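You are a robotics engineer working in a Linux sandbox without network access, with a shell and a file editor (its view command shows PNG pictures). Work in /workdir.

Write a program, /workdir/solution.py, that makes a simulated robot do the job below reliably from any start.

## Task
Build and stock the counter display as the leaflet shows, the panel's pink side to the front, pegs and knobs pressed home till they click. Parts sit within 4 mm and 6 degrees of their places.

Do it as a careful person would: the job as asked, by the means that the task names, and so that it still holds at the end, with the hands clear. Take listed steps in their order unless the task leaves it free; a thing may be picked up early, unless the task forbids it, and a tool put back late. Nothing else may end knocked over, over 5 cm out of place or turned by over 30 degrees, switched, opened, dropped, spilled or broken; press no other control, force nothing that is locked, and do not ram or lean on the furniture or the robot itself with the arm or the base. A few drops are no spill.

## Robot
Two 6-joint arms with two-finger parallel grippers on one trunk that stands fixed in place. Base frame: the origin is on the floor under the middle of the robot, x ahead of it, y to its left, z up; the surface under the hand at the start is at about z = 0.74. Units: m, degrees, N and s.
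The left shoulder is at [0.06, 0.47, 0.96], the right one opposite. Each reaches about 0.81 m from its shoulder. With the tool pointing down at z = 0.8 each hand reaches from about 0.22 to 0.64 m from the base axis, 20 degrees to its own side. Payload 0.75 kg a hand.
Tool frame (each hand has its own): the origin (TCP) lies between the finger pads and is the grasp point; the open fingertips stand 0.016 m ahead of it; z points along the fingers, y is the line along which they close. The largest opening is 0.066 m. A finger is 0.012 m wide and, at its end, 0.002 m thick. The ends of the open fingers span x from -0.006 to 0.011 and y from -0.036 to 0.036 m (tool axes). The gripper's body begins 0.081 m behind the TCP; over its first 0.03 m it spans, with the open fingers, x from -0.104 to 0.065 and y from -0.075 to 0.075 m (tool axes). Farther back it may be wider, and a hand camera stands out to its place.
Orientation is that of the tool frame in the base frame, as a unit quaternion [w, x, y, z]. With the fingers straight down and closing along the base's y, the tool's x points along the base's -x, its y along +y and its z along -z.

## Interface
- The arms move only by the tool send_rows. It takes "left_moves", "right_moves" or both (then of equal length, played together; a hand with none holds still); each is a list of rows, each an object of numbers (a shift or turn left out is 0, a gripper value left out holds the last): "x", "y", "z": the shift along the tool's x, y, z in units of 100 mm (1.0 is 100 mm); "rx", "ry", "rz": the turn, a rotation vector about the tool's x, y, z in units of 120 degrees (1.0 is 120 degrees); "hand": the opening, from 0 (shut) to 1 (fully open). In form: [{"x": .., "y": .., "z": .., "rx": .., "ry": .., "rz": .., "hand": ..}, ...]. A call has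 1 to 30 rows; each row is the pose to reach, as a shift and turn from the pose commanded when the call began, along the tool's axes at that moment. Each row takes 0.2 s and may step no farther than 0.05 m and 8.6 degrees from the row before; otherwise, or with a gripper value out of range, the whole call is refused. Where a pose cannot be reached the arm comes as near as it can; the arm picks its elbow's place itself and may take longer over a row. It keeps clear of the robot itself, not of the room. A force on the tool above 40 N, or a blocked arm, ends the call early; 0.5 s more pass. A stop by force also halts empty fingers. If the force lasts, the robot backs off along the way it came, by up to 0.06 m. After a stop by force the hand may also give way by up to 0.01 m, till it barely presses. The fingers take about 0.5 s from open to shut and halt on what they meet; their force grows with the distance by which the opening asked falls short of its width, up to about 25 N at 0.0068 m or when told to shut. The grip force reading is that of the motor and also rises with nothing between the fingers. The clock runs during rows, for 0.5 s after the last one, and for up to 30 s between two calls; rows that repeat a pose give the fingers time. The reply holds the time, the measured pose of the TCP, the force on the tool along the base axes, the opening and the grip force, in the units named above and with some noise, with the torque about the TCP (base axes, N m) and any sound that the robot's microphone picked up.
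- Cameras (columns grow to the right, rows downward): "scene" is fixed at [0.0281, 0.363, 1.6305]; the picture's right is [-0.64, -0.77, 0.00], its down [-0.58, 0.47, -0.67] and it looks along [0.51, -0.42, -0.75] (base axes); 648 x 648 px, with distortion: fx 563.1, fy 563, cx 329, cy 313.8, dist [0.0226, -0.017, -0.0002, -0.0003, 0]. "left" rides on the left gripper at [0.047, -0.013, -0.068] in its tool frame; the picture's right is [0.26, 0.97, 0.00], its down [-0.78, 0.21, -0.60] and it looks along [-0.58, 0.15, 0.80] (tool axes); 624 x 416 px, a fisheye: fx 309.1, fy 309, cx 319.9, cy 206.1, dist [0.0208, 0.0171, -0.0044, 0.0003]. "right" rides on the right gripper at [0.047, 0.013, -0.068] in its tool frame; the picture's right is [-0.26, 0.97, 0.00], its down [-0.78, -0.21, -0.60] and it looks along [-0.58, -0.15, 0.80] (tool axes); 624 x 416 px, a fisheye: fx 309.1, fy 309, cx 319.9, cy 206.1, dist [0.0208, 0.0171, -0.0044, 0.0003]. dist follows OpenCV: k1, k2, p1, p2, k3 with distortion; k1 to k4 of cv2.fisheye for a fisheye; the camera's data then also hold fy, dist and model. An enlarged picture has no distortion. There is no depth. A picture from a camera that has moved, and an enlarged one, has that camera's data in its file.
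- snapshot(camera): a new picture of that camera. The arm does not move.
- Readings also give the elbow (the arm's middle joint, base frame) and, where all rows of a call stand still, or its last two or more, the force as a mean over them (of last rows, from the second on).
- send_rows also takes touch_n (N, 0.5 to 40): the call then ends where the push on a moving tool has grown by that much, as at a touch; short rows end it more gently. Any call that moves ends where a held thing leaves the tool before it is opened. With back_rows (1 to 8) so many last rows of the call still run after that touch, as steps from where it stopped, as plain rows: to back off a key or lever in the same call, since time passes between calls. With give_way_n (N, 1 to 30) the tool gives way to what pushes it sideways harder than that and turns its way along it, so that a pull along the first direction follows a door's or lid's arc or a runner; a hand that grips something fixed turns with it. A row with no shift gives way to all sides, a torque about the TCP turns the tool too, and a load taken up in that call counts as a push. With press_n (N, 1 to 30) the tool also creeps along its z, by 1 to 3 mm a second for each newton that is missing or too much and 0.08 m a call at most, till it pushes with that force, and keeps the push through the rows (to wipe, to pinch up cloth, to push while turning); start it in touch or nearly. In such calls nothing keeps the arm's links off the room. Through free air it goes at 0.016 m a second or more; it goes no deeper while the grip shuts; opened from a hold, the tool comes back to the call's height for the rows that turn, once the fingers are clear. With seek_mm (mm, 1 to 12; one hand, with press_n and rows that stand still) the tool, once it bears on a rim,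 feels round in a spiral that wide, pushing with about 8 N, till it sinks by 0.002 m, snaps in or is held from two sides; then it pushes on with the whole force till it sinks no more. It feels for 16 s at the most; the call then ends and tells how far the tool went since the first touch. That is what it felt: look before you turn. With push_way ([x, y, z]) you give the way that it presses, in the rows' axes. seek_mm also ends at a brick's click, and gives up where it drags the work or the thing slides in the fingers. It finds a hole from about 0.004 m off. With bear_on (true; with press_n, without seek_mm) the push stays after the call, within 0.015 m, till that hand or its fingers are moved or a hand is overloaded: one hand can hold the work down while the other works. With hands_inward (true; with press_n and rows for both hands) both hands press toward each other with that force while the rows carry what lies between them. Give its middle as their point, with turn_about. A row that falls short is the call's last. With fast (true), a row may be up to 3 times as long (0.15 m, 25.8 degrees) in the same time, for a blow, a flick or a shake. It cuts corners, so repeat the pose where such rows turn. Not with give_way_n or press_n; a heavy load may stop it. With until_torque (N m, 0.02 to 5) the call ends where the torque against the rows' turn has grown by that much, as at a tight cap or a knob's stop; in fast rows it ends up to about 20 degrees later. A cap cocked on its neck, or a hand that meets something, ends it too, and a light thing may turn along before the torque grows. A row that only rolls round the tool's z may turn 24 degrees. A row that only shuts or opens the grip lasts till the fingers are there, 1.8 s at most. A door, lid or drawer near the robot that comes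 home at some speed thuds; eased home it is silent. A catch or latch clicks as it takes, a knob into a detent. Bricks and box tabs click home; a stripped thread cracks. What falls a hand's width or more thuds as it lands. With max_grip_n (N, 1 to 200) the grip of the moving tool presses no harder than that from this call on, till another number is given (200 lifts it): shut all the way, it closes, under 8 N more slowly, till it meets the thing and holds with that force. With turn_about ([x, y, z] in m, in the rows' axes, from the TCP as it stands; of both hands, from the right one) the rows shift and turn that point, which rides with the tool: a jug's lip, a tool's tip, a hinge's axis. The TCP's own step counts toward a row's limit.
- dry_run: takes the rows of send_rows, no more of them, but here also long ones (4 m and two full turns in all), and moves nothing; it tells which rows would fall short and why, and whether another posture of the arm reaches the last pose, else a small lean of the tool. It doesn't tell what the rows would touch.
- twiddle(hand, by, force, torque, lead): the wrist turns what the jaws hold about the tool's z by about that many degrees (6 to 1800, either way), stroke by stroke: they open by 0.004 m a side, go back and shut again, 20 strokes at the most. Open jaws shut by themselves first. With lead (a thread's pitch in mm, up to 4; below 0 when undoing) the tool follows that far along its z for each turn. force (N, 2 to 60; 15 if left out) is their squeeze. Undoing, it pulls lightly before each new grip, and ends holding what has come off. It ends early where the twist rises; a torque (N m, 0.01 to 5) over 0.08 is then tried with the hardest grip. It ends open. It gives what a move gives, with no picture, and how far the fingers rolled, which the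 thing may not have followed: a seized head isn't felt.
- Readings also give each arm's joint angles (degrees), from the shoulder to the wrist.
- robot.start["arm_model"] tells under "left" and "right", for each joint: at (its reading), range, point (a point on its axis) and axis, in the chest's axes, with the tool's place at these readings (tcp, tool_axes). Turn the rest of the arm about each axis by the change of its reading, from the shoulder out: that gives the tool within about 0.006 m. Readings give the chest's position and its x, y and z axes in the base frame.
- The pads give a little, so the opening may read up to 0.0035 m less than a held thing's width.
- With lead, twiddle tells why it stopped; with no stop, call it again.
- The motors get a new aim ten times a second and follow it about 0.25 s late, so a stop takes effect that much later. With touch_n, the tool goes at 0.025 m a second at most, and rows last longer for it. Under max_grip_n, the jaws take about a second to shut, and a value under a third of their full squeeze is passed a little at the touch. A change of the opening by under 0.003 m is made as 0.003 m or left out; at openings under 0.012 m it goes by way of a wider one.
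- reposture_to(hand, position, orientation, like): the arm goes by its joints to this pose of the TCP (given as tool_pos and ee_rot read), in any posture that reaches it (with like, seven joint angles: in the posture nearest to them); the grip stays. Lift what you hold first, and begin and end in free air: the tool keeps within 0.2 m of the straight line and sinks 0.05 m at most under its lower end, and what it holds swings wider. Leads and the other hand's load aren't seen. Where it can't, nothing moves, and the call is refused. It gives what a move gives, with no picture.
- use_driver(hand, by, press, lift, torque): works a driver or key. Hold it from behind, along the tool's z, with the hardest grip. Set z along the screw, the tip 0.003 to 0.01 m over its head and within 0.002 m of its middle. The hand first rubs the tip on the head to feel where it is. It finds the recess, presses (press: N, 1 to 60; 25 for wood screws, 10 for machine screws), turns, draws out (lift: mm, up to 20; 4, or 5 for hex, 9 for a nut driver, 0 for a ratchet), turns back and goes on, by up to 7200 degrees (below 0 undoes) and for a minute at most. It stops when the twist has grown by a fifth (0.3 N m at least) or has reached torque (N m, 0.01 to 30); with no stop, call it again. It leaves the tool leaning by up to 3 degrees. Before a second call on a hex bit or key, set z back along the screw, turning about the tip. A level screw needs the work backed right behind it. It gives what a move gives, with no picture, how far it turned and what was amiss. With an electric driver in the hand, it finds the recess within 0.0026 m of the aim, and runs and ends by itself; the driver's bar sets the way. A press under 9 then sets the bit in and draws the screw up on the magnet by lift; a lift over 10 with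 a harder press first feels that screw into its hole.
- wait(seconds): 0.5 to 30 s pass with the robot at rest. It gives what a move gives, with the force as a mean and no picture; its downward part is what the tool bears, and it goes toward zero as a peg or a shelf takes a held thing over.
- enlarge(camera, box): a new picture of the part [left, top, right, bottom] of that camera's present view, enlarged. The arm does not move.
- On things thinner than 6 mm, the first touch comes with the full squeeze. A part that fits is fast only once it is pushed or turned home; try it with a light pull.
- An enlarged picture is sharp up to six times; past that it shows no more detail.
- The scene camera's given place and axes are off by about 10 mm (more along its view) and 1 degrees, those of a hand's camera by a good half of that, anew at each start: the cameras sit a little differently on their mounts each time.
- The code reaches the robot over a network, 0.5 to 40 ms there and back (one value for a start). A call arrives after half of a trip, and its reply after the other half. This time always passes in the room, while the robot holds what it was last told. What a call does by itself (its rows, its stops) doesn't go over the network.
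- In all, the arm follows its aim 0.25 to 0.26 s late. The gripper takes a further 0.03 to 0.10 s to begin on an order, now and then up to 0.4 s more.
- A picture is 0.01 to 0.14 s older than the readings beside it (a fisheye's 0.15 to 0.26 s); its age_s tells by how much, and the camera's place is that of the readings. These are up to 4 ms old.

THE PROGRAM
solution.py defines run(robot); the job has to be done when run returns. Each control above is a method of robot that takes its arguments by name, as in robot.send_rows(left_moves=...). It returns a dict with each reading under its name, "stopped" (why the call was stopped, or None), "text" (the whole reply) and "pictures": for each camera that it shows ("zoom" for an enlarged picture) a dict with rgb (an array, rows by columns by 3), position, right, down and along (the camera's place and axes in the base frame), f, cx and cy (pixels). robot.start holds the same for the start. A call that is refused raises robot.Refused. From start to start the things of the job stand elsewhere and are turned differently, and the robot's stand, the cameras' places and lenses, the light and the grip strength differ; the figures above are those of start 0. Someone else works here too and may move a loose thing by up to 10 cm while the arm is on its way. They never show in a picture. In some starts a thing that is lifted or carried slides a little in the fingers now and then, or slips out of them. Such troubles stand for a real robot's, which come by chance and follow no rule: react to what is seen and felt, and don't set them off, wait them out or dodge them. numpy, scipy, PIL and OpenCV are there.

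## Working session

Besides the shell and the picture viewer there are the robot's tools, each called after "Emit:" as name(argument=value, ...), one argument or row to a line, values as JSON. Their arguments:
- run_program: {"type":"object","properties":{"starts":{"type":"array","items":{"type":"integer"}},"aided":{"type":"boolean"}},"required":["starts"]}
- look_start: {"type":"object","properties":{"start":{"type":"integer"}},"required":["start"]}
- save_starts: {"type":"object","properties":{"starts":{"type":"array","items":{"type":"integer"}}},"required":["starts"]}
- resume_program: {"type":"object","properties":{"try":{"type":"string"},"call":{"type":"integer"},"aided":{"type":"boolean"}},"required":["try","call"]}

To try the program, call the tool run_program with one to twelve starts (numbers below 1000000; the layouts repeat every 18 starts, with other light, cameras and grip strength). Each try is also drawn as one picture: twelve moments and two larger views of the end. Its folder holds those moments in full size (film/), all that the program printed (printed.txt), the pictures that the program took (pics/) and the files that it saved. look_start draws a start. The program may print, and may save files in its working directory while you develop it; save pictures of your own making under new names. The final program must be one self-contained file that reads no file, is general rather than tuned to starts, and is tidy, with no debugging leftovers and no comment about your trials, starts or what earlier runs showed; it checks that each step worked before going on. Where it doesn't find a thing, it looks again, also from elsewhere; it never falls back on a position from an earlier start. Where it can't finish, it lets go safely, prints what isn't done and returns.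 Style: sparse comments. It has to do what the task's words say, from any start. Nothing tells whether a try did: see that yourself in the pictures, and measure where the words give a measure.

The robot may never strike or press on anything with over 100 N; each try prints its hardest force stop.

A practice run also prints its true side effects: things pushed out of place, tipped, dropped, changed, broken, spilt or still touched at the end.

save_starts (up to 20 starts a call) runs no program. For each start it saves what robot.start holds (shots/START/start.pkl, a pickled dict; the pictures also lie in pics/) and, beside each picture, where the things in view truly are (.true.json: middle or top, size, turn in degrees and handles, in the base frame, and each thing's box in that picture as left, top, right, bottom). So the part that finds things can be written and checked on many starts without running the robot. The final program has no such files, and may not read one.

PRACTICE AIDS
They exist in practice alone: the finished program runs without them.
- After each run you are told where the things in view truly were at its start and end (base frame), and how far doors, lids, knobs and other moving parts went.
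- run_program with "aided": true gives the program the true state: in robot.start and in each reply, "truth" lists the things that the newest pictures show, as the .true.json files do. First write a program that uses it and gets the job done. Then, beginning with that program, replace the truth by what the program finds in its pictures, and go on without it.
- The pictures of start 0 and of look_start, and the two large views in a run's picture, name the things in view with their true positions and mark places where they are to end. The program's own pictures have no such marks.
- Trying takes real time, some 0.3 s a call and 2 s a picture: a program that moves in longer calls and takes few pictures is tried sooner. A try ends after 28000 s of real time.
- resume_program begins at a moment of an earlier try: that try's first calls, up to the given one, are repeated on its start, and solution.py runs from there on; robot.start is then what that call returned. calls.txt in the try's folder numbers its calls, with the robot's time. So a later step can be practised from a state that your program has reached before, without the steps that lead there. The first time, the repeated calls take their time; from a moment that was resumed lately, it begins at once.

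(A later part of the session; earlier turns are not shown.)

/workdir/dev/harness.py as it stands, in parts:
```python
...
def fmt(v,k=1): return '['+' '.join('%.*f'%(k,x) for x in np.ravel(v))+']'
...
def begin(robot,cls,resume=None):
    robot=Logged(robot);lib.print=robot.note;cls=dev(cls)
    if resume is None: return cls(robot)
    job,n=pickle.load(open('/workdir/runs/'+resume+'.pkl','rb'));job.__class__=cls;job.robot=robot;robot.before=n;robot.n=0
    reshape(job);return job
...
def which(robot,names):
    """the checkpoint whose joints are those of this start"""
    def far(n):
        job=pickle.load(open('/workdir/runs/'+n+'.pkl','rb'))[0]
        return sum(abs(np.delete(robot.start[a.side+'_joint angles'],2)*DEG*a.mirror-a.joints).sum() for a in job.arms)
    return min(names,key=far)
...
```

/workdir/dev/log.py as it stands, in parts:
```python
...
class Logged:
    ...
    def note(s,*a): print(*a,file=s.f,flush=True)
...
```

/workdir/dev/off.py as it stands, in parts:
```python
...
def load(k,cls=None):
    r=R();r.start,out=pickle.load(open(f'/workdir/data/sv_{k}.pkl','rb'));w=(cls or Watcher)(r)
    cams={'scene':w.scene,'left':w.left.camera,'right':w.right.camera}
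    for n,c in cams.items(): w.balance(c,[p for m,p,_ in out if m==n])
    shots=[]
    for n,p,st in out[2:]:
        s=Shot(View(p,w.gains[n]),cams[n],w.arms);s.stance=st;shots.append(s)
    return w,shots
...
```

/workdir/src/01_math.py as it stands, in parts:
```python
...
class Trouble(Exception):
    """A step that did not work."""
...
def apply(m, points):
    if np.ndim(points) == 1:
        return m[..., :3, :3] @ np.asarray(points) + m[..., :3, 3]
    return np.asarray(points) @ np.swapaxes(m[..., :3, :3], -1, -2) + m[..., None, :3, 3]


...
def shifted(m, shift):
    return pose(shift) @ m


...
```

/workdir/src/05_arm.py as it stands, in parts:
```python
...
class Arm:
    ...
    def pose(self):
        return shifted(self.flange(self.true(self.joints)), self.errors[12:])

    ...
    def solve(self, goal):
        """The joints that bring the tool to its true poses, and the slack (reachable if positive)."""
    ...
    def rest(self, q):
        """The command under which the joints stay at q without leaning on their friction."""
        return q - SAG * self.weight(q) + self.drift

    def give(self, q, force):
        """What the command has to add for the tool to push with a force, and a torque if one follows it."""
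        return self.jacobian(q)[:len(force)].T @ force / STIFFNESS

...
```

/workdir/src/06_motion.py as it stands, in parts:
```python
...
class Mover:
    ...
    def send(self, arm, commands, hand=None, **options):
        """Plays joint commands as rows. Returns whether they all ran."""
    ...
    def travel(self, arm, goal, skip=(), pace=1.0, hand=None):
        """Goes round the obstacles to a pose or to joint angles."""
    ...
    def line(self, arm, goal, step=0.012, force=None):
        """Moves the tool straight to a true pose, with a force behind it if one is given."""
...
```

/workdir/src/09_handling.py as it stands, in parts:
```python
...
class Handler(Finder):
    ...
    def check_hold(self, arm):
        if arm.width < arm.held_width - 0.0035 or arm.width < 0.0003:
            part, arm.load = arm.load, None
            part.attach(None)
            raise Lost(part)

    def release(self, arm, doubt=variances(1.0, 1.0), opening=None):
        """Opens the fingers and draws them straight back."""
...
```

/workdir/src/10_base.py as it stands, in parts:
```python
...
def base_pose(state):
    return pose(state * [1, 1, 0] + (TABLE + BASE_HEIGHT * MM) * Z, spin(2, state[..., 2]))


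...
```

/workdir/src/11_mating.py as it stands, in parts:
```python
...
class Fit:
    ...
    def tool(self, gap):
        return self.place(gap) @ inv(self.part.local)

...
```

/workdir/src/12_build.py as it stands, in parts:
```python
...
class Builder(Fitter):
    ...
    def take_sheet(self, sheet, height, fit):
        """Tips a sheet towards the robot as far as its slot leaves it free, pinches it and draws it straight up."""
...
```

```bash
cd /workdir; cat dev/harness.py dev/lib.py dev/log.py dev/ed.py dev/dry.py dev/d9.py; cat lg; ls runs | tail -20
```

```text
from lib import *
import lib,os,traceback
from log import Logged
def fmt(v,k=1): return '['+' '.join('%.*f'%(k,x) for x in np.ravel(v))+']'
def twist(t): return fmt(t[:3]/MM)+fmt(t[3:]/DEG)
lib.fmt=fmt;lib.twist=twist
def dev(cls):
    class Dev(cls):
        quiet=False
        def identify(s,*a,**k):
            s.quiet=True
            try: return cls.identify(s,*a,**k)
            finally: s.quiet=False
        def study(s,shot,body,least=.5):
            if s.quiet: return cls.study(s,shot,body,least)
            before=inv(shot.camera.pose)@body.pose;got=[];old=lib.match
            def spy(*a):
                r=old(*a);got.append(r);return r
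            lib.match=spy
            try: r=cls.study(s,shot,body,least)
            finally: lib.match=old
            n=s.robot.n+s.robot.before;os.makedirs('ov',exist_ok=True)
            if not hasattr(shot,'im'): shot.im=(np.clip(shot.view.rgb,0,1)[...,::-1]**.8*255).astype(np.uint8).copy();shot.name='ov/%04d_%03d_%s.jpg'%(n,len(os.listdir('ov')),shot.camera.name[0])
            if got and got[0]:
                sg=got[0][5];k=shot.view.focal[0]/sg.view.focal[0]
                for u,g in zip((sg.pixels+.5)*k-.5,sg.good):
                    cv2.circle(shot.im,(int(round(u[0])),int(round(u[1]))),1,(0,255,0) if g>.4 else (0,0,255),-1)
                s.robot.note('   see',shot.name[3:-4],body.name,'%.2f %d'%r,twist(got[0][4]))
            else: s.robot.note('   see',shot.name[3:-4],body.name,'out of sight')
            cv2.imwrite(shot.name,shot.im,[cv2.IMWRITE_JPEG_QUALITY,92]);return r
    return Dev
def checkpoint(job,name):
    r=job.robot;job.robot=None;c=job.__class__;job.__class__=Finder
    for k,v in job.lenses.items():
        v.rgb=v.hsv=v.likeness=v.colour=None
    with open(name+'.pkl','wb') as f: pickle.dump((job,r.n+r.before),f)
    job.robot=r;job.__class__=c;print('CHECKPOINT',name,r.n+r.before);r.note('CHECKPOINT',name,r.n+r.before)
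def reshape(job):
    fresh={'base':base_shape,'panel':panel_shape,'header':header_shape,'post':post_shape,'peg':peg_shape,'knob':knob_shape}
    for b in job.things:
        kind=b.name.split()[-1]
        b.shape=fresh[kind]() if kind in fresh else (card_shape if kind=='card' else tub_shape)(b.name.split()[0]);b.beads=b.shape.beads()
    for a in job.arms:
        a.palm=palm_beads(a.sign)
        for k,v in (('stick',np.zeros(6)),('way_out',None),('opening',.04),('held_width',a.width)):
            if not hasattr(a,k): setattr(a,k,v)
    for b,n in zip(job.fixtures,('sheet rack','post rack','card rack','peg rack','knob rack')):
        if b.name=='rack': b.name=n
    if job.panel.parent is None and job.panel.position[0]>.7 and abs(job.panel.pose[0,2]+.03)>.03:
        h=job.header.pose;job.panel.put(standing(*apply(h,(0,.053,0))[:2],h[2,3]-.05,bearing(h[:3,0]))@turn(2*DEG*X)@pose(.132*Z),level(1,.3,.5,.5),job.header);job.panel.attach(None)
    if hasattr(job,'prepare'): job.prepare()
def begin(robot,cls,resume=None):
    robot=Logged(robot);lib.print=robot.note;cls=dev(cls)
    if resume is None: return cls(robot)
    job,n=pickle.load(open('/workdir/runs/'+resume+'.pkl','rb'));job.__class__=cls;job.robot=robot;robot.before=n;robot.n=0
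    reshape(job);return job
def where(job,bodies=None):
    print(' '.join('%s%s'%(b.name[:5],np.round(b.position,3).tolist()) for b in bodies or job.things).replace(', ',','))
def gather(job,arm,target,dirs,radii,bodies,out,near=.11,far=.2):
    for d in dirs:
        d=unit(d)
        try: job.watch(arm,[target],lambda ways:8*ways@d,near,far)
        except Trouble as e: print(e);continue
        for r in radii:
            p=job.picture(arm.camera,None if r is None else target,r)
            out.append((p,job.gains[arm.side],[inv(arm.camera.pose)@b.pose for b in bodies],arm.camera.pose))
    return out

def which(robot,names):
    """the checkpoint whose joints are those of this start"""
    def far(n):
        job=pickle.load(open('/workdir/runs/'+n+'.pkl','rb'))[0]
        return sum(abs(np.delete(robot.start[a.side+'_joint angles'],2)*DEG*a.mirror-a.joints).sum() for a in job.arms)
    return min(names,key=far)
def steps(job,todo):
    for name,f,*a in todo:
        job.robot.note('STEP',name,'t=%s'%job.robot.last.get('t'))
        try: job.persist(f,*a)
        except Exception:
            job.robot.note(traceback.format_exc());print('FAILED',name,traceback.format_exc().splitlines()[-1]);return False
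        checkpoint(job,name)
    return True
lib.TRIES=2
import glob,pickle,sys,time,json
sys.path.insert(0,'/workdir')
for _f in sorted(glob.glob('/workdir/src/*.py')): exec(compile(open(_f).read(),_f,'exec'))
np.set_printoptions(precision=4,suppress=True,linewidth=170)
from mont import mont
def campose(p):
    u,_,v=np.linalg.svd(np.column_stack([p['right'],p['down'],p['along']]));return pose(p['position'],u@v)
def overlay(view,sights,sc=1):
    im=cv2.resize((np.clip(view.rgb,0,1)[...,::-1]*255).astype(np.uint8),None,fx=sc,fy=sc,interpolation=cv2.INTER_CUBIC)
    for s in sights:
        g=getattr(s,'good',np.ones(len(s.pixels)))
        for u,k in zip(s.pixels,g):
            x,y=np.round((u+.5)*sc-.5).astype(int)
            if 0<=x<im.shape[1]-1 and 0<=y<im.shape[0]-1: im[y:y+1+(sc>1),x:x+1+(sc>1)]=(0,255,0) if k>.4 else (0,0,255)
    return im
def refine(builder,p0,sd,groups,iters=8,reach=(6,4,3,3,2,2,2,2),verbose=True):
    """groups: dict(place,spread,shots=[(view,pre,arg,hidden)]); builder(p,arg)->list of (shape,local pose)"""
    names=list(p0);p=np.array([p0[k] for k in names],float);pi=p.copy();n=len(p);sd=np.array([sd.get(k,sd['*']) for k in names])
    for g in groups: g.setdefault('tw',np.zeros(6))
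    for it in range(iters):
        rc=reach[min(it,len(reach)-1)];cache={}
        def built(arg):
            if arg not in cache: cache[arg]=[builder(dict(zip(names,p+(1e-3*np.eye(n)[k] if k>=0 else 0))),arg) for k in range(-1,n)]
            return cache[arg]
        N=n+6*len(groups);H=np.zeros((N,N));b=np.zeros(N);H[:n,:n]=np.diag(1/sd**2);b[:n]=(pi-p)/sd**2;rs=[]
        for gi,g in enumerate(groups):
            sl=np.r_[np.arange(n),n+6*gi+np.arange(6)];Pi=np.linalg.inv(g['spread']);H[np.ix_(sl[n:],sl[n:])]+=Pi;b[sl[n:]]-=Pi@g['tw'];g['sights']=[];g['res']=[]
            for view,pre,arg,hidden in g['shots']:
                B=built(arg);ss=[]
                for j,(sh,loc) in enumerate(B[0]):
                    place=pre@g['place']@nudge(g['tw'])@loc
                    def hid(pts):
                        h=hidden(pts)
                        for k,(s2,l2) in enumerate(B[0]):
                            if k!=j:
                                I=inv(pre@g['place']@nudge(g['tw'])@l2)
                                for so in s2.solids: h|=so.blocks(apply(I,pts),I[:3,3])
                        return h
                    s=Sight(view,sh,place,hid)
                    if len(s.pixels)<8: continue
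                    f,c=s.measure(rc);eye=inv(place)[:3,3];base=s.marks[:,0];Jp=np.zeros((len(f),n))
                    for k in range(n):
                        s2,l2=B[k+1][j];m=s2.outline(eye)[0]
                        if len(m)!=len(sh.outline(eye)[0]): continue
                        d=(apply(inv(loc)@l2,m[s.index,0])-base)/1e-3
                        if abs(d).max()>.02: continue
                        Jp[:,k]=(s.across[:,:3]*d).sum(1)
                    A=np.column_stack([Jp,s.across@adjoint(inv(loc))])
                    _,gr,cn=np.unique(s.groups,return_inverse=True,return_counts=True)
                    w=c/(1+(f/(rc*.4))**2)**1.5/(.35**2*(1+cn[gr]/4))
                    H[np.ix_(sl,sl)]+=A.T@(A*w[:,None]);b[sl]+=A.T@(w*f);s.good=np.minimum(2*c,1)*(abs(f)<1);ss.append(s);rs.append(f[c>.4]);g['res'].append(f[c>.4])
                g['sights'].append(ss)
        d=np.linalg.solve(H,b);p+=d[:n]
        for gi,g in enumerate(groups): g['tw']=g['tw']+d[n+6*gi:n+6*gi+6];g['H']=H[n+6*gi:n+6*gi+6,n+6*gi:n+6*gi+6]
        r=np.concatenate(rs)
        if verbose: print(it,'med|r| %.3f in1 %.2f'%(np.median(abs(r)),(abs(r)<1).mean()),len(r))
    C=np.linalg.inv(H)
    print(' '.join('%s=%.2f(%.2f)'%(k,v,np.sqrt(C[i,i])) for i,(k,v) in enumerate(zip(names,p))))
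    return dict(zip(names,p))
nothing=lambda pts:np.zeros(len(pts),bool)
def qpose(r,side): q=r[side+'_ee_rot'];return pose(r[side+'_tool_pos'],Rotation.from_quat([q[1],q[2],q[3],q[0]]).as_matrix())
def gain_of(ps):
    c=[]
    for p in ps:
        v=View(p);g=np.stack(np.meshgrid(np.arange(.3,.7,.01),np.arange(-.5,.4,.01),[.74]),-1).reshape(-1,3)
        u=v.project(apply(inv(campose(p)),g));u=u[v.shows(u)].astype(int);k=v.rgb[u[:,1],u[:,0]];k=k[(k[:,1]>k[:,0]*1.05)&(k[:,1]>.2)];c.append(k/k[:,1:2])
    return TABLE_COLOUR/np.median(np.concatenate(c),0)
def rectify(view,place,us,vs,sc,step=10,gam=1,lab=1):
    """place: plane frame in camera; picture of the plane (u right, v up), mm"""
    U,V=np.meshgrid(np.arange(us[0],us[1],1/sc),np.arange(vs[1],vs[0],-1/sc))
    px=view.project(apply(place,np.stack([U,V,0*U],-1)*MM)).astype(np.float32)
    im=(255*np.clip(cv2.remap(view.rgb,px[...,0],px[...,1],cv2.INTER_CUBIC),0,1)[...,::-1]**gam).astype(np.uint8).copy();g=im.copy()
    for u in range(-(-us[0]//step)*step,us[1],step):
        x=int((u-us[0])*sc);cv2.line(g,(x,0),(x,9999),(255,255,0) if u else (0,0,255),1)
        if u%(step*lab)==0: cv2.putText(im,str(u),(x+1,10),0,.35,(0,255,255));cv2.putText(g,str(u),(x+1,10),0,.35,(0,255,255))
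    for v in range(-(-vs[0]//step)*step,vs[1],step):
        y=int((vs[1]-v)*sc);cv2.line(g,(0,y),(9999,y),(255,255,0) if v else (0,0,255),1)
        if v%(step*lab)==0: cv2.putText(im,str(v),(1,y-1),0,.35,(0,255,255));cv2.putText(g,str(v),(1,y-1),0,.35,(0,255,255))
    return cv2.addWeighted(im,.7,g,.3,0)
import time,pickle
class Logged:
    """dev wrapper: writes every reply's unusual lines to log.txt"""
    def __init__(s,robot,name='log.txt'):
        s.r=robot;s.start=robot.start;s.Refused=robot.Refused;s.f=open(name,'w');s.n=0;s.before=0;s.last=robot.start
    def note(s,*a): print(*a,file=s.f,flush=True)
    def __getattr__(s,k):
        fn=getattr(s.r,k)
        def call(**kw):
            try: r=fn(**kw)
            except s.Refused as e:
                s.note('   REFUSED',k,e);raise
            s.n+=1
            if 'left_tool_pos' in r: s.last=r
            usual=('t:','left_','right_','chest ','left joints allow','right joints allow')
            odd=[l for l in r.get('text','').splitlines() if l.strip() and not l.startswith(usual)] if k not in('snapshot','enlarge') else []
            d={a:(len(b) if a.endswith('moves') else b) for a,b in kw.items() if a not in('position','orientation','like')}
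            side=[x for x in('left','right') if x+'_moves' in kw or kw.get('hand')==x]
            rd=' '.join(f"{r[x+'_tool_pos']} F{r.get(x+'_mean force',r[x+'_wrist_force'])} w{r[x+'_grip_width']} g{r[x+'_grasp_force']}" for x in side if x+'_tool_pos' in r)
            s.note(f'#{s.n+s.before}',k,d,rd,*odd)
            return r
        return call
def sub(p,*pairs):
    p='/workdir/src/'+p if not p.startswith('/') else p
    s=open(p).read()
    for a,b in pairs:
        assert s.count(a)==1,(p,s.count(a),a)
        s=s.replace(a,b)
    open(p,'w').write(s)
def swap(p,start,end,new):
    p='/workdir/src/'+p;s=open(p).read()
    a=s.index(start);b=s.index(end,a+1) if end else len(s)
    open(p,'w').write(s[:a]+new+s[b:])
from d9 import *
from harness import fmt,twist,reshape,where
import traceback,lib
def dry(cls):
    class Dry(cls):
        rows=0;calls=0;pics=0;worst=9
        def send(s,arm,commands,hand=None,**o):
            s.calls+=1;s.rows+=len(commands)
            if hand is not None: arm.width=hand if hand>0 else getattr(s,'_thick',.01)
            return True
        def follow(s,arm,path,*a,**k):
            cls.follow(s,arm,path,*a,**k);arm.drift*=0;arm.joints=np.array(path[-1]);arm.command=arm.flange(arm.rest(arm.joints));return True
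        def ease(s,arm,goal,*a,**k): arm.joints=arm.solve(goal)[0];s.calls+=1;return True
        def resume(s,arm): arm.calls=0
        def settle(s,arm,goal,*a,**k): arm.joints=arm.solve(goal)[0];return True
        def shoot(s,camera,target=None,radius=None): s.pics+=1;return Shot(None,camera,s.arms)
        def study(s,shot,body,least=.5): return .9,100
        def clasp(s,arm,body,grasp,thickness,*a,**k): s._thick=thickness;return cls.clasp(s,arm,body,grasp,thickness,*a,**k)
    return Dry
def dry_world(k,cls):
    w=world(k,dry(cls));reshape(w);lib.print=lambda *a,**k:None
    for a in w.arms: a.joints=a.solve(aim((0.27,0.45*a.sign,1.07),0,5*DEG))[0]
    return w
def cp(name,cls):
    job,n=pickle.load(open('/workdir/runs/'+name+'.pkl','rb'));job.__class__=dry(cls);reshape(job)
    lib.print=lambda *a,**k:print(*a) if str(a[0]).startswith(('GRASP','no ','the ')) else None
    return job
from d8 import *
def synth(k,cls):
    """world 16 (for 16) or 1 with the loose things put where layout k has them"""
    w=world(16 if k==16 else 1,cls);T=truth(k)
    for t in T:
        if t['name']=='display base': w.base.local=standing(*t['centre'][:2],.774,t['yaw']*DEG)
    for b in w.tubs:
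        for t in T:
            if 'tub' in t['name'] and b.name.split()[0] in t['name']: b.local=pose(np.add(t['centre'],[0,0,.021]))
    ks=[t for t in T if 'knob' in t['name']]
    for b,t in zip(w.knobs,ks): b.local=pose(t['centre'])
    w.fixtures[-1].local=w.fixtures[-1].local.copy();w.fixtures[-1].local[0,3]=.78
    return w
if __name__=='__main__':
  ims=[]
  for k in range(18):
    w=synth(k,Dragger);im,P=plan_view(w,330);T=truth(k)
    st=w.base_way(.4)
    print(k,np.round(w.base_state()/[1,1,DEG],2),[(t['centre'][:2],t['tilt']) for t in T if 'knob' in t['name']],st and [(a.side[0],np.round(apply(g,TIP)[:2]*1e3).tolist(),round(np.arccos(-g[2,2])/DEG),len(way)-1) for a,g,wd,way in st])
    for i,(a,g,wd,way) in enumerate(st or []):
        col=[(255,0,0),(0,160,0),(0,0,255),(200,200,0)][i%4]
        for s in way[1::2]: cv2.polylines(im,[P(apply(base_pose(s),np.array([[-165,-75,0],[165,-75,0],[165,75,0],[-165,75,0]])*MM))],True,col,1)
        cv2.polylines(im,[P((base_pose(way)@g)[:,:3,3])],False,col,3)
    ims.append(im)
  mont(ims,'/workdir/v/a.png',4,1)
#!/bin/bash
# lg run [from] [n]
cat /workdir/runs/$1*/log.txt | sed 's/send_rows //; s/_moves//; s/stops so far: [0-9]*, the hardest at [0-9]* N//; s/(the readings are from after the stop); the commanded pose is now the measured one//; s/np.float32//g' | grep -v "snapshot\|enlarge" | cut -c1-230
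026_start3
027_start3
028_start3
029_start3
030_start3
031_start3
032_start3
033_start3
034_start3
035_start10
035_start16
035_start2
035_start5
035_start7
035_start8
036_start10
037_start10
038_start5
039_start16
040_start7
```

```bash
cd /workdir; ./lg 040 | grep -v "see " | head -90; echo; ./lg 037 | tail -40
```

```text
GRASP panel left [-21.6 -4.9 -8.8] z [0.57 0.50 -0.65] x [0.77 -0.04 0.64] -7.78
#26 {'left': 26} [0.7175, 0.2651, 0.9053] F[-9.6, 0.5, -2.6] w0.0499 g0.1
#28 {'left': 6} [0.7255, 0.2515, 0.8922] F[-26.7, 6.1, 2.6] w0.0499 g0.1
#30 {'left': 7} [0.7364, 0.2387, 0.8786] F[-31.2, 5.8, 1.3] w0.0499 g0.0
#31 {'left': 2} [0.7381, 0.2382, 0.878] F[-32.2, 6.2, 2.5] w0.0499 g0.1
#32 {'left': 1} [0.7377, 0.2384, 0.8792] F[-17.6, 4.3, 0.6] w0.0117 g32.7
#33 {'left': 2} [0.7373, 0.2359, 0.8835] F[-25.5, 6.0, -5.1] w0.0109 g32.8
  > pull 4.0 [-0.3 -2.4 4.3] 0.0109
#34 {'left': 2} [0.737, 0.2353, 0.8843] F[12.6, -1.0, -3.5] w0.0109 g33.0
  > pull 4.2 [-0.6 -3.0 5.1] 0.0109
#35 {'left': 2} [0.7373, 0.235, 0.8848] F[-5.2, 1.3, -5.3] w0.0109 g32.7
  > pull 5.2 [-0.3 -3.3 5.6] 0.0109
#36 {'left': 2} [0.7375, 0.2343, 0.8863] F[14.5, -2.3, -5.6] w0.0105 g32.3
  > pull 6.2 [-0.1 -4.1 7.0] 0.0105
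#37 {'left': 2} [0.737, 0.2347, 0.886] F[32.3, -4.7, -5.4] w0.0105 g33.4
  > pull 7.2 [-0.6 -3.7 6.7] 0.0105
#38 {'left': 2} [0.737, 0.2347, 0.8859] F[-9.1, 1.9, -10.3] w0.0105 g32.8
  > pull 8.2 [-0.6 -3.7 6.7] 0.0105
#39 {'left': 2} [0.7367, 0.2341, 0.8869] F[5.9, -1.9, -8.2] w0.0101 g33.3
  > pull 9.2 [-1.0 -4.3 7.7] 0.0101
#40 {'left': 2} [0.7373, 0.2336, 0.8892] F[-9.1, 1.6, -9.8] w0.0101 g33.0
  > pull 10.2 [-0.3 -4.8 10.0] 0.0101
#41 {'left': 2} [0.7371, 0.2337, 0.8898] F[14.2, -3.7, -10.4] w0.0097 g33.3
  > pull 11.2 [-0.5 -4.7 10.6] 0.0097
#42 {'left': 2} [0.7372, 0.2334, 0.8907] F[28.4, -5.4, -10.4] w0.0097 g33.1
  > pull 12.2 [-0.4 -5.0 11.4] 0.0097
#43 {'left': 2} [0.7365, 0.2332, 0.8908] F[-2.3, 0.2, -0.6] w0.0097 g33.3  stopped in row 2 (left hand): the force on the tool passed its limit at 40 N 
  > pull 13.2 [-1.1 -5.2 11.5] 0.0097
#44 {'left': 2} [0.7373, 0.2329, 0.893] F[-2.7, 0.2, -11.7] w0.0097 g32.7 
  > pull 14.2 [-0.3 -5.5 13.8] 0.0097
#45 {'left': 2} [0.739, 0.2317, 0.8988] F[10.9, -2.7, -11.3] w0.0101 g32.4 
  > pull 15.2 [1.5 -6.7 19.6] 0.0101
#46 {'left': 2} [0.743, 0.2346, 0.9276] F[-16.4, 3.3, -1.8] w0.0 g25.1  stopped in row 2 (left hand): the held thing left the tool; the commanded pose is now the measured one
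the panel is not where it was
#47 {'right': 6} [0.2668, -0.453, 1.0668] F[0.5, 0.0, -0.8] w0.0659 g0.0 
#48 reposture_to {'hand': 'left'} [0.7428, 0.2344, 0.928] F[5.2, -1.0, -0.6] w0.0 g25.1 
#49 {'left': 13} [0.6986, 0.2564, 0.8748] F[8.2, -0.4, -1.6] w0.0659 g0.2 
#51 {'left': 26} [0.6264, 0.1363, 0.9364] F[6.9, -4.3, 0.0] w0.0659 g0.0 
#53 {'left': 23} [0.722, 0.3017, 0.9033] F[-19.2, 1.3, -2.7] w0.0659 g0.0 
GRASP panel left [-24.7 -6.3 -8.2] z [0.59 0.61 -0.53] x [0.70 -0.06 0.71] -9.85
#55 {'left': 9} [0.7271, 0.2665, 0.9058] F[-1.0, 0.0, -1.9] w0.0499 g0.1 
#57 {'left': 6} [0.7384, 0.2535, 0.8929] F[-20.1, 2.9, 2.5] w0.0499 g0.1 
#59 {'left': 7} [0.7513, 0.2399, 0.8781] F[-32.3, 5.3, 2.2] w0.0499 g0.0 
#60 {'left': 1} [0.7526, 0.2416, 0.8794] F[-18.36, 3.59, 3.41] w0.0203 g0.8 
#61 {'left': 6} [0.7402, 0.242, 0.8796] F[32.5, -4.6, -6.2] w0.0199 g0.1 
#62 {'left': 1} [0.7405, 0.2416, 0.8789] F[31.51, -4.52, -5.52] w0.0499 g0.1 
#63 {'left': 8} [0.7153, 0.2682, 0.9048] F[26.4, -3.9, -4.4] w0.0499 g0.2 
GRASP panel left [-22.4 -1.2 -8.8] z [0.58 0.48 -0.66] x [0.76 -0.02 0.65] -7.77
#65 {'left': 10} [0.7171, 0.2618, 0.9089] F[0.4, -0.4, 1.3] w0.0499 g0.1 
#67 {'left': 6} [0.7275, 0.2479, 0.892] F[-22.3, 3.4, 2.2] w0.0499 g0.1 
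#69 {'left': 7} [0.7393, 0.2362, 0.875] F[-32.1, 5.9, 2.0] w0.0499 g0.1 
#70 {'left': 2} [0.7391, 0.2342, 0.8761] F[-9.6, 2.2, -5.7] w0.0499 g0.1 
#71 {'left': 2} [0.7388, 0.2349, 0.8775] F[-6.7, -0.5, -5.7] w0.0499 g0.1 
#72 {'left': 1} [0.7383, 0.235, 0.8777] F[-17.9, 4.1, -0.1] w0.0129 g33.3 
#73 {'left': 2} [0.7379, 0.2349, 0.8787] F[-24.0, 4.6, -4.7] w0.0121 g32.8 
  > pull 4.0 [-0.4 -0.1 1.0] 0.0121
#74 {'left': 2} [0.7377, 0.2345, 0.8796] F[2.2, 1.3, -3.0] w0.0113 g33.0 
  > pull 5.0 [-0.6 -0.5 1.9] 0.0113
#75 {'left': 2} [0.7378, 0.2343, 0.8799] F[-13.2, 3.0, -6.1] w0.0113 g33.2 
  > pull 6.0 [-0.5 -0.7 2.2] 0.0113
#76 {'left': 2} [0.7377, 0.2342, 0.8805] F[6.4, -0.8, -5.6] w0.0113 g33.2 
  > pull 7.0 [-0.6 -0.8 2.8] 0.0113
#77 {'left': 2} [0.7378, 0.2317, 0.8852] F[-18.8, 3.5, -7.7] w0.0105 g32.9 
  > pull 8.0 [-0.4 -3.2 7.5] 0.0105
#78 {'left': 2} [0.7383, 0.2307, 0.8901] F[-18.2, 2.6, -8.3] w0.0105 g32.9 
  > pull 8.2 [0.2 -4.2 12.4] 0.0105
#79 {'left': 2} [0.7383, 0.2304, 0.8906] F[-4.3, 0.2, -7.9] w0.0101 g33.0 
  > pull 8.4 [0.2 -4.5 12.9] 0.0101
#80 {'left': 2} [0.7373, 0.2302, 0.8912] F[-2.7, 0.9, 1.3] w0.0101 g32.9  stopped in row 2 (left hand): the force on the tool passed its limit at 40 N 
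  > pull 9.4 [-0.8 -4.6 13.4] 0.0101
#81 {'left': 2} [0.738, 0.2313, 0.89] F[19.3, -2.5, -8.3] w0.0097 g32.9 
  > pull 10.4 [-0.2 -3.6 12.2] 0.0097
#82 {'left': 2} [0.7387, 0.2309, 0.8912] F[-3.9, 1.3, 1.2] w0.0097 g32.8  stopped in row 2 (left hand): the force on the tool passed its limit at 40 N 
  > pull 11.4 [0.5 -4.0 13.4] 0.0097
#83 {'left': 2} [0.7399, 0.2309, 0.8964] F[-10.4, 1.1, -10.0] w0.0097 g32.6 
  > pull 12.4 [1.8 -4.0 18.6] 0.0097
#84 {'left': 2} [0.7393, 0.2306, 0.8975] F[-14.6, 3.3, 0.0] w0.0097 g33.1  stopped in row 2 (left hand): the force on the tool passed its limit at 40 N 
  > pull 12.6 [1.3 -4.2 19.7] 0.0097
#85 {'left': 2} [0.7388, 0.2313, 0.8969] F[-0.8, 1.2, -0.6] w0.0097 g32.8  stopped in row 2 (left hand): the force on the tool passed its limit at 40 N 
  > pull 13.6 [0.7 -3.6 19.0] 0.0097
#86 {'left': 2} [0.7393, 0.2305, 0.8989] F[9.3, -1.9, -10.3] w0.0097 g33.4 
  > pull 14.6 [1.2 -4.3 21.0] 0.0097
#87 {'left': 2} [0.7389, 0.2292, 0.9] F[-10.6, 2.4, 0.3] w0.0097 g32.7  stopped in row 2 (left hand): the force on the tool passed its limit at 40 N 
  > pull 15.6 [0.8 -5.7 22.1] 0.0097
#88 {'left': 8} [0.7415, 0.2348, 0.8842] F[25.3, -2.4, 10.4] w0.009 g32.6 
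#89 {'left': 1} [0.7375, 0.237, 0.8679] F[-6.78, 1.5, 3.99] w0.0499 g0.1 
#90 {'left': 8} [0.7141, 0.2628, 0.8914] F[31.1, -4.6, -3.8] w0.0499 g0.0 
the panel did not come up
GRASP panel left [-22.1 1.2 -8.5] z [0.62 0.49 -0.61] x [-0.71 0.01 -0.71] -8.26
#91 reposture_to {'hand': 'left'} [0.7141, 0.2627, 0.8913] F[13.1, -1.4, -1.7] w0.0499 g0.1 

#73 {'left': 2} [0.7343, 0.2224, 0.8924] F[5.9, -1.9, 0.2] w0.0 g25.0 stopped in row 2 (left hand): the held thing left the tool; the commanded pose is now the measured one
#75 {'left': 6} [0.7308, 0.2239, 0.8787] F[7.2, -2.1, 4.5] w0.0 g24.7
#76 {'left': 2} [0.7302, 0.2244, 0.8788] F[-20.6, 4.4, -1.2] w0.0 g24.8
#77 {'left': 1} [0.7292, 0.2233, 0.8772] F[12.59, -2.33, 1.3] w0.0488 g0.1
#78 {'left': 8} [0.7087, 0.25, 0.9014] F[32.2, -7.4, -2.7] w0.0495 g0.1
#79 {'left': 1, 'max_grip_n': 200} [0.7087, 0.2501, 0.9015] F[31.54, -6.23, -3.13] w0.0495 g0.0
   see 0080_008_l panel 0.51 161 [1.7 21.6 -0.8][-9.5 -0.4 0.3]
#82 reposture_to {'hand': 'left'} [0.7079, 0.25, 0.9015] F[-10.4, 1.8, -3.2] w0.0495 g0.0
#83 {'left': 8} [0.7088, 0.2371, 0.9155] F[2.1, 0.1, -2.6] w0.0495 g0.1
   see 0084_009_l panel 0.94 264 [-2.3 2.3 -0.7][-0.5 0.2 -0.3]
#85 {'left': 6} [0.7219, 0.2296, 0.8986] F[-33.1, 10.0, -3.3] w0.0495 g0.2
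   see 0086_010_l panel 0.95 266 [0.0 0.5 -0.1][-0.3 -0.1 -0.1]
#87 {'left': 7} [0.7331, 0.2206, 0.8818] F[-28.4, 8.4, -1.2] w0.0495 g0.0
#88 {'left': 2} [0.7335, 0.2206, 0.8812] F[10.4, -3.3, 4.4] w0.0495 g0.0
#89 {'left': 1, 'max_grip_n': 200} [0.735, 0.2237, 0.8782] F[5.66, -1.13, 3.85] w0.0 g23.8
#91 {'left': 2} [0.7364, 0.2231, 0.883] F[28.1, -8.2, -2.0] w0.0 g23.5
#93 {'left': 5} [0.7349, 0.2234, 0.8773] F[11.7, -2.8, 3.2] w0.0 g24.2
#94 {'left': 2} [0.7354, 0.2236, 0.8815] F[6.2, -0.9, 0.8] w0.0 g24.1
#95 {'left': 1} [0.7347, 0.2216, 0.8842] F[-11.48, 3.21, -0.89] w0.0495 g0.0
#96 {'left': 8} [0.7111, 0.2377, 0.9188] F[34.3, -10.5, 0.4] w0.0495 g0.0
#97 {'left': 1, 'max_grip_n': 200} [0.711, 0.2378, 0.9189] F[33.68, -10.77, -0.18] w0.0495 g0.0
   see 0098_011_l panel 0.93 226 [-2.5 -25.4 -0.8][11.0 0.1 0.2]
#100 {'left': 8} [0.7187, 0.2522, 0.9113] F[19.6, -3.4, 0.0] w0.0495 g0.0
   see 0101_012_l panel 0.91 196 [-1.2 0.1 -1.2][-0.3 0.2 0.2]
#102 {'left': 6} [0.7297, 0.2422, 0.8954] F[-30.4, 6.4, -1.1] w0.0495 g0.0
   see 0103_013_l panel 0.92 204 [-0.1 -0.5 -0.5][-0.0 -0.1 0.0]
#104 {'left': 7} [0.7414, 0.2303, 0.8802] F[-32.9, 7.6, 1.3] w0.0495 g0.0
#105 {'left': 2} [0.7413, 0.2286, 0.8812] F[-21.1, 4.9, 1.2] w0.0495 g0.0
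#106 {'left': 1, 'max_grip_n': 200} [0.7406, 0.2288, 0.8794] F[2.87, 1.07, 2.94] w0.0121 g32.0
#108 {'left': 2} [0.7405, 0.2281, 0.8802] F[-8.1, 1.9, -5.5] w0.0117 g32.4
#109 {'left': 2} [0.7402, 0.2253, 0.8864] F[14.4, -3.7, -3.1] w0.0113 g32.4
#111 {'left': 2} [0.7407, 0.2258, 0.8881] F[36.3, -5.9, -4.7] w0.0109 g32.0
#113 {'left': 2} [0.7399, 0.2254, 0.8903] F[-12.4, 2.3, -7.9] w0.0105 g32.5
#115 {'left': 2} [0.7403, 0.2248, 0.8935] F[13.8, -3.3, -7.3] w0.0105 g31.8
#117 {'left': 8} [0.7418, 0.2284, 0.8823] F[16.5, -2.2, 8.9] w0.0101 g31.7
#118 {'left': 2} [0.7418, 0.2284, 0.8826] F[31.2, -5.7, 2.7] w0.0101 g31.9
#119 {'left': 1} [0.7417, 0.2283, 0.8826] F[17.49, -3.3, 1.51] w0.0503 g0.1
#120 {'left': 8} [0.719, 0.2536, 0.9112] F[32.2, -7.2, -2.9] w0.0503 g0.0
#121 {'left': 1, 'max_grip_n': 200} [0.719, 0.2537, 0.9114] F[31.56, -6.2, -2.82] w0.0503 g0.0
   see 0122_014_l panel 0.97 248 [-0.2 12.0 -1.0][-5.8 0.3 0.2]
```

```bash
cd /workdir; cat > solution.py <<'E'
import sys; sys.path.insert(0,'/workdir/dev')
from harness import *
def run(robot):
    w=begin(robot,Builder,which(robot,['035_start%d/survey'%k for k in (2,5,7,8,10,16)]));note=w.robot.note
    base=base_pose(WORK);w.base.known=False;w.report=lambda *a:None
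    def tr(name):
        p=w.robot.snapshot(camera='scene');return [{k:v for k,v in t.items() if k in('centre','yaw','tilt','foot_top_z')} for t in p.get('truth',[]) if name in t['name']]
    old=lib.sheet_grasps
    def sg(depth):
        a,b,c=old(depth);return a,b,c-100*abs(apply(b,TIP)[:,0])
    lib.sheet_grasps=sg
    def lift(arm,height,stuck=0):
        start,name,pull=arm.tool.pose,arm.load.name,4.0;side=np.zeros(3)
        rise=lambda:max(0,(arm.tool.pose-start)[2,3])
        note('  T',tr(name))
        while rise()<stuck and pull<14:
            before=rise();q=arm.solve(shifted(start,before*Z))[0]
            w.send(arm,[arm.rest(q)+arm.give(q,pull*Z+side)]*2)
            d=(arm.tool.pose-start)[:3,3];side[1]-=d[1]*400
            note('  > pull',round(pull,1),round(side[1],1),fmt(d/MM),arm.width,tr(name))
            w.check_hold(arm)
            pull+=1.0 if rise()<before+.003 else .2
        if pull>=14: raise Trouble('stuck')
        w.line(arm,shifted(start,max(height,rise()+.005)*Z),.008);w.check_hold(arm)
    w.lift=lift
    class F: pass
    for sheet,bottom,h in ((w.panel,0,132),(w.header,132,50)):
        f=F();f.home=base@pose(np.array([0,48,bottom+h])*MM);f.depth=.185-bottom*MM
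        note('  T0',tr(sheet.name))
        try: w.take_sheet(sheet,h,f)
        except Trouble as e:
            note(e);print(e);return
        print('width',w.left.width,fmt(sheet.position,3),tr(sheet.name))
        w.travel(w.left,shifted(f.home,(f.depth+.03)*Z)@inv(sheet.local));print(w.left.width)
        if sheet is w.panel:
            w.travel(w.left,shifted(f.home,(.06,-.1,0.06))@inv(sheet.local));w.release(w.left);sheet.known=False
E
```

```text
(no output)
```

Emit:
resume_program(
  try="035_start7",
  call=25,
  aided=true,
)

```text
start 7: the program ran to its end; ended at 47 s after 1 calls; force stops 0; side effects: none; picture: runs/041_start7/film.png
truly, at the start (base frame, m): display base middle [0.593, -0.125, 0.757], turned -93.0 degrees; grooved post middle [0.555, 0.28, 0.854], turned -180.0 degrees; grooved post middle [0.555, 0.21, 0.854], turned -180.0 degrees; pink peg panel middle [0.746, 0.2, 0.81], turned -90.0 degrees; header sign middle [0.695, 0.2, 0.769], turned -90.0 degrees; red hair tie card middle [0.625, -0.442, 0.784], turned -90.0 degrees; yellow hair tie card middle [0.565, -0.358, 0.784], turned -90.0 degrees; blue hair tie card middle [0.625, -0.358, 0.784], turned -90.0 degrees; purple hair tie card middle [0.565, -0.442, 0.784], turned -90.0 degrees; black elastics tub middle [0.414, -0.186, 0.761], turned -135.0 degrees; orange elastics tub middle [0.426, -0.077, 0.761], turned 47.0 degrees; green elastics tub middle [0.57, 0.105, 0.761], turned 68.0 degrees; pink post knob middle [0.457, 0.251, 0.76], turned -91.0 degrees; pink post knob middle [0.457, 0.197, 0.76], turned -93.0 degrees; display peg middle [0.466, -0.331, 0.761], turned -90.0 degrees; display peg middle [0.466, -0.377, 0.761], turned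 -90.0 degrees
truly, at the end (base frame, m): display base middle [0.593, -0.125, 0.757], turned -93.0 degrees; grooved post middle [0.555, 0.28, 0.854], turned -180.0 degrees; grooved post middle [0.555, 0.21, 0.854], turned -180.0 degrees; pink peg panel middle [0.746, 0.2, 0.81], turned -90.0 degrees; header sign middle [0.695, 0.2, 0.769], turned -90.0 degrees; red hair tie card middle [0.625, -0.442, 0.784], turned -90.0 degrees; yellow hair tie card middle [0.565, -0.358, 0.784], turned -90.0 degrees; blue hair tie card middle [0.625, -0.358, 0.784], turned -90.0 degrees; purple hair tie card middle [0.565, -0.442, 0.784], turned -90.0 degrees; black elastics tub middle [0.414, -0.186, 0.761], turned -135.0 degrees; orange elastics tub middle [0.426, -0.077, 0.761], turned 47.0 degrees; green elastics tub middle [0.57, 0.105, 0.761], turned 68.0 degrees; pink post knob middle [0.457, 0.251, 0.76], turned -91.0 degrees; pink post knob middle [0.457, 0.197, 0.76], turned -93.0 degrees; display peg middle [0.466, -0.331, 0.761], turned -90.0 degrees; display peg middle [0.466, -0.377, 0.761], turned -90.0 degrees
no free way for the left arm
```

```bash
cd /workdir; ./lg 041 | grep -v "see \|^#" | head -60
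```

```text
  T0 [{'centre': [0.746, 0.2, 0.81], 'yaw': -90.0, 'tilt': 92, 'foot_top_z': [0.744, 0.876]}]
GRASP panel left [-2.1 -4.4 -8.6] z [0.62 0.52 -0.59] x [-0.71 0.05 -0.70] -8.14
no free way for the left arm
```

```bash
cd /workdir; cat src/10_base.py; cat dev/t1.py dev/t3.py
```

```text
# ---------------------------------------------------------------- bringing the base within reach

WORK = np.array([0.36, -0.01, -90 * DEG])  # where both arms reach all of the display
DRAG, DRAG_RADIUS = 13.0, 0.094  # the table's friction on the base, and its mean lever
LATTICE = np.array([0.015, 0.015, 7.5 * DEG])
TUB_OPENING, KNOB_OPENING = 0.056, 0.042


def round_grasps(depth, tilts):
    """Grasps across an upright round thing, and a bonus for the upright ones."""
    azimuth, tilt = grid(np.arange(0, 180, 12) * DEG, np.array(tilts) * DEG).T
    grasps = pinches(-depth * Z, heading(azimuth + np.pi / 2), leaning(azimuth, tilt))
    return grasps, np.tile(-0.8 * tilt ** 2, 2)


def base_handles():
    """Pinches on the walls of the wells and sockets: a tool pose in the base's frame, the wall's thickness, a toll."""
    walls = [((u, WELL_V, -7.5), Y, 31, (-36, -20, 0, 20, 36), 0) for u in (-37.5, 37.5)]
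    walls += [((u, -68.5, -7.5), X, 13, (-36, -20, 0, 20, 36), 0) for u in WELLS[::2]]
    walls += [((u, SOCKET_V, -4.5), Y, 15.3, (-18, 18), 4) for u in (-157.4, 157.4)]
    for point, along, width, tilts, toll in walls:
        for tilt in np.array(tilts) * DEG:
            for grasp in pinches((np.array([point]) - along * point[2] * np.sin(tilt) * (0.5 if toll else 1)) * MM,
                                 np.cross(along, Z), along * np.sin(tilt) - Z * np.cos(tilt)):
                yield grasp, width * MM, toll + 3 * (1 - np.cos(tilt))


def base_pose(state):
    return pose(state * [1, 1, 0] + (TABLE + BASE_HEIGHT * MM) * Z, spin(2, state[..., 2]))


def state_of(place):
    return np.r_[place[:2, 3], bearing(place[:3, 0])]


def drag_wrench(move, lever):
    """The force and the torque at a handle, `lever` away from the middle, for a move (x, y, yaw) of the base."""
    scale = DRAG / norm(move * [1, 1, DRAG_RADIUS])[..., None]
    force = scale * move * [1, 1, 0]
    return force, scale * move * [0, 0, DRAG_RADIUS ** 2] - np.cross(lever * [1, 1, 0], force)


class Dragger(Handler):
    """Clears the way, and slides and turns the base to where it can be built on."""

    def base_state(self):
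        return state_of(self.base.pose)

    def mounted(self):
        return [body for body in self.things if body.parent is self.base]

    def base_lattice(self):
        """The cells, states and room of the free places for the base; the first is where it stands."""
        cells = grid(np.arange(-26, 12), np.arange(-16, 17), np.arange(48))
        cells = cells[np.argsort(cells.any(1), kind="stable")]
        states = self.base_state() + cells * LATTICE
        inside = (abs(states[:, :2] - (0.5, -0.05)) < (0.2, 0.16)).all(1) | (abs(cells[:, :2]) < 2).all(1)
        cells, states = cells[inside], states[inside]
        rim = np.array([(u, v, -30) for u, v in grid(np.linspace(-165, 165, 23), np.linspace(-75, 75, 11))
                        if abs(u) == 165 or abs(v) == 75]) * MM
        flat = grid(MAP_X, MAP_Y, [TABLE + 0.004])[:, None]
        chart = self.gaps(flat, 0.0, [self.base, *self.tubs, *self.knobs, *self.mounted()], floor=-1).reshape(len(MAP_X), -1)
        room = []
        for some in np.array_split(states, 40):
            at = ((apply(base_pose(some), rim)[..., :2] - (MAP_X[0], MAP_Y[0])) / CELL).astype(np.float32)
            room += list(cv2.remap(chart.astype(np.float32), at[..., 1], at[..., 0], cv2.INTER_LINEAR).min(1))
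        free = np.array(room) > min(0.012, room[0] - 0.002)
        return cells[free], states[free], np.array(room)[free]

    def base_way(self, pinch_torque):
        """The cheapest chain of strokes (arm, grasp, wall, states) that brings the base to its place."""
        cells, states, room = self.base_lattice()
        moves = np.array([m for m in grid(*[(-1, 0, 1)] * 3) if m.any()])
        lengths = norm(moves * [1, 1, 0.8]).astype(np.float32)
        index = np.full((60, 60, 48), len(cells))
        index[tuple(cells.T)] = np.arange(len(cells))
        after = np.array([index[tuple(((cells + m) % index.shape).T)] for m in moves])
        options, tolls, torques = [], [], []
        others = [body for body in self.things + self.fixtures if body not in self.mounted()]
        for arm, (grasp, wall, toll) in itertools.product(self.arms, base_handles()):
            hand = arm.hand_beads(wall + 0.013)
            near = apply(self.base.pose @ np.array([grasp, backed(grasp, STAND_OFF)]), hand[:, :3])
            if arm.load or self.gaps(near, hand[:, 3], others, floor=-1).min() < 0.008:
                continue
            tools = base_pose(states) @ grasp
            fits = (arm.solve(tools)[1] > 0.1) & (apply(tools, arm.palm[-8:, :3])[..., 0].min(1) > PLATFORM_X + 0.01)
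            fits[fits] = arm.solve(backed(tools[fits], STAND_OFF))[1] > 0.04
            if fits.any():
                lever = spin(2, states[0, 2] + np.arange(48) * LATTICE[2]) @ grasp[:3, 3]
                torque = abs(drag_wrench(moves[:, None] * LATTICE, lever)[1][..., 2])
                options.append((arm, grasp, wall))
                torques.append(np.where(torque < pinch_torque, 2 * torque, np.inf))
                tolls.append(np.where(fits, 1 + 0.02 / np.clip(room, 0.003, 0.05) + toll, np.inf))
        if not options:
            return None
        tolls, torques = np.array(tolls, np.float32), np.array(torques, np.float32)
        away = norm(np.column_stack([states[:, :2] - WORK[:2], wrap(states[:, 2] - WORK[2])]) / LATTICE)
        barred = np.column_stack([np.where(np.isinf(tolls), tolls, 0), np.full(len(options), np.inf, np.float32)])
        left = barred + np.r_[np.where(away < 1.8, 8 * away, np.inf), 0].astype(np.float32)
        for _ in range(150):
            before = left.copy()
            for m, length in enumerate(lengths):
                onward = length * (tolls + torques[:, m, cells[:, 2]]) + left[:, after[m]]
                np.minimum(left[:, :-1], onward, out=left[:, :-1])
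            np.minimum(left, left.min(0) + barred + 18, out=left)
            if (before == left).all():
                break
        strokes, node = [], 0
        while np.isfinite(left[:, node].min()):
            k = left[:, node].argmin()
            way = [states[node]]
            while True:
                onward = lengths * (tolls[k, node] + torques[k, :, cells[node, 2]]) + left[k, after[:, node]]
                if onward.min() > left[k, node] + 1e-3:
                    break
                way.append(way[-1] + moves[onward.argmin()] * LATTICE)
                node = after[onward.argmin(), node]
            if away[node] < 1.8 and left[:, node].min() > 8 * away[node] - 1e-3:
                goal = np.r_[WORK[:2], way[-1][2] + wrap(WORK[2] - way[-1][2])]
                return strokes + [(*options[k], np.array(way[:max(1, len(way) - 1)] + [goal]))]
            strokes.append((*options[k], np.array(way)))

    def take_round(self, body, targets, hover=0.04 * Z):
        """Picks up a tub or a knob so that it can be given one of the target poses."""
        tub = body in self.tubs
        opening = TUB_OPENING if tub else KNOB_OPENING
        grasps, bonus = round_grasps(0.018 if tub else 0.004, np.arange(-50, 51, 10))
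        grasps = inv(body.pose) @ pose(body.position) @ grasps
        arm, grasp, _ = self.choose(body, grasps, bonus, opening, 0.045 * Z, targets, hover)
        self.approach(arm, body, grasp, opening, level(3, 0) if tub else variances(np.array([2, 2, 2]), 0), 0.04)
        self.clasp(arm, body, grasp, 0.041 if tub else 0.027)
        self.lift(arm, 0.045)
        return arm

    def set_aside(self, body, swept):
        """Moves a loose part to a free place away from the base's way."""
        places = grid(np.arange(0.26, 0.47, 0.02), np.arange(-0.54, 0.39, 0.02), [TABLE + 0.004])
        places = places[(self.gaps(places[:, None], 0.0, [body], most=0.07, floor=-1) > 0.06) & (swept(places) > 0.07)]
        places = places[np.argsort(norm(places - body.position))[:60:5]]
        places[:, 2] = body.position[2]
        targets = np.array([pose(place, spin(2, yaw) @ body.pose[:3, :3])
                            for place in places for yaw in np.arange(-60, 61, 30) * DEG])
        arm = self.take_round(body, targets)
        way = norm(targets[:, :3, 3] - body.position)
        self.set_down(arm, self.best_target(arm, targets, 0.04 * Z, -2 * way))

    def stroke(self, arm, grasp, wall, states):
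        """Pinches a wall of the base and leads the base through the states, as long as it follows."""
        self.approach(arm, self.base, grasp, wall + 0.013, level(2, 1))
        self.clasp(arm, self.base, grasp, wall + 0.002)
        self.base.attach(None)
        arm.load, aimed = None, states[0]
        states[1:-1] = (states[:-2] + 2 * states[1:-1] + states[2:]) / 4
        for leg in np.array_split(states[1:], int(np.ceil((len(states) - 1) / 3))) + [states[-1:]] * 2:
            now = self.base_state()
            now[2] = aimed[2] + wrap(now[2] - aimed[2])
            slid = state_of(inv(base_pose(now)) @ arm.tool.pose @ inv(grasp))
            if abs(slid[2]) > 14 * DEG or arm.width < 0.6 * wall or norm((now - states[-1]) / LATTICE) < 0.4:
                break
            held, way = standing(*slid[:2], 0, slid[2]) @ grasp, np.vstack([now, leg])
            way = np.array([np.interp(np.arange(0, len(leg) + 0.1, 0.5), range(len(way)), column) for column in way.T]).T
            places, aimed = base_pose(way[1:]), leg[-1]
            wrench = np.hstack(drag_wrench(np.diff(way, axis=0), (places @ held - places)[:, :3, 3])) - [0, 0, 1.5, 0, 0, 0]
            went = self.follow(arm, arm.solve(places @ held)[0], wrench)
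            place = base_pose(state_of(arm.tool.pose @ inv(held)))
            self.base.put(place, level(2.5, 7, 0.3, 0.5), about=pose(apply(place @ grasp, TIP)))
            seen = self.sight(arm.camera, self.base)
            print("LEG", went, seen, np.round((self.base_state() - aimed)[:2] / MM), round(wrap(self.base_state() - aimed)[2] / DEG, 1), np.round(slid / [MM, MM, DEG], 1), arm.width, arm.force)
            if not (went and seen):
                break
        self.relax(arm)
        self.release(arm)
        self.base.loosen(level(2, 2))
        if not self.sight(arm.camera, self.base):
            raise Lost(self.base)

    def base_placed(self, leniency=1):
        miss = self.base_state() - WORK
        return norm(miss[:2]) < 0.013 * leniency and abs(wrap(miss[2])) < 4 * DEG * leniency

    def bring_base(self):
        for _ in range(14):
            if self.base_placed():
                return
            strokes = self.base_way(0.4) or self.base_way(0.9)
            if not strokes:
                break
            places = base_pose(np.vstack([stroke[-1] for stroke in strokes]))

            def swept(points):
                return self.base.shape.distance(apply(inv(places), points)).min(0)

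            for body in self.tubs + self.knobs:
                if not body.parent and swept(body.position[None] - 0.01 * Z)[0] < 0.045:
                    self.set_aside(body, swept)
            self.stroke(*strokes[0])
        raise Trouble("the base is not within reach")
from dry import *
for name in ('020_start3/base','020_start6/base','020_start9/base'):
    w=cp(name,Builder);w.posts.sort(key=lambda p:-p.position[1])
    for f,*a in ((w.stand_post,w.posts[1],1),(w.stand_post,w.posts[0],-1),(w.slide_sheet,w.panel,0,132),(w.slide_sheet,w.header,132,50)):
        t0=time.time()
        try: f(*a);print('    ',fmt(w.left.joints/DEG,0),fmt(w.right.camera.position,2),round(time.time()-t0,1))
        except Trouble as e: print(e);break
from d4 import *
for k in (0,1,4,6,9,11,14,16):
    w,shots=load(k,Finder)
    for s in shots:
        w.recall(s.stance);w.calibrate(w.owner(s.camera),s)
    w.find_all(shots)
    p=w.panel.pose;h=w.header.pose
    print(k,all(b.known for b in w.things),'lean',np.round([p[0,2]/DEG,h[0,2]/DEG],1),'foot-foot',np.round((apply(p,(0,0,-.132))-apply(h,(0,0,-.05)))*1e3,1))
    w.robot=None;w.lenses=None;pickle.dump(w,open(f'/workdir/data/w_{k}.pkl','wb'))
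```

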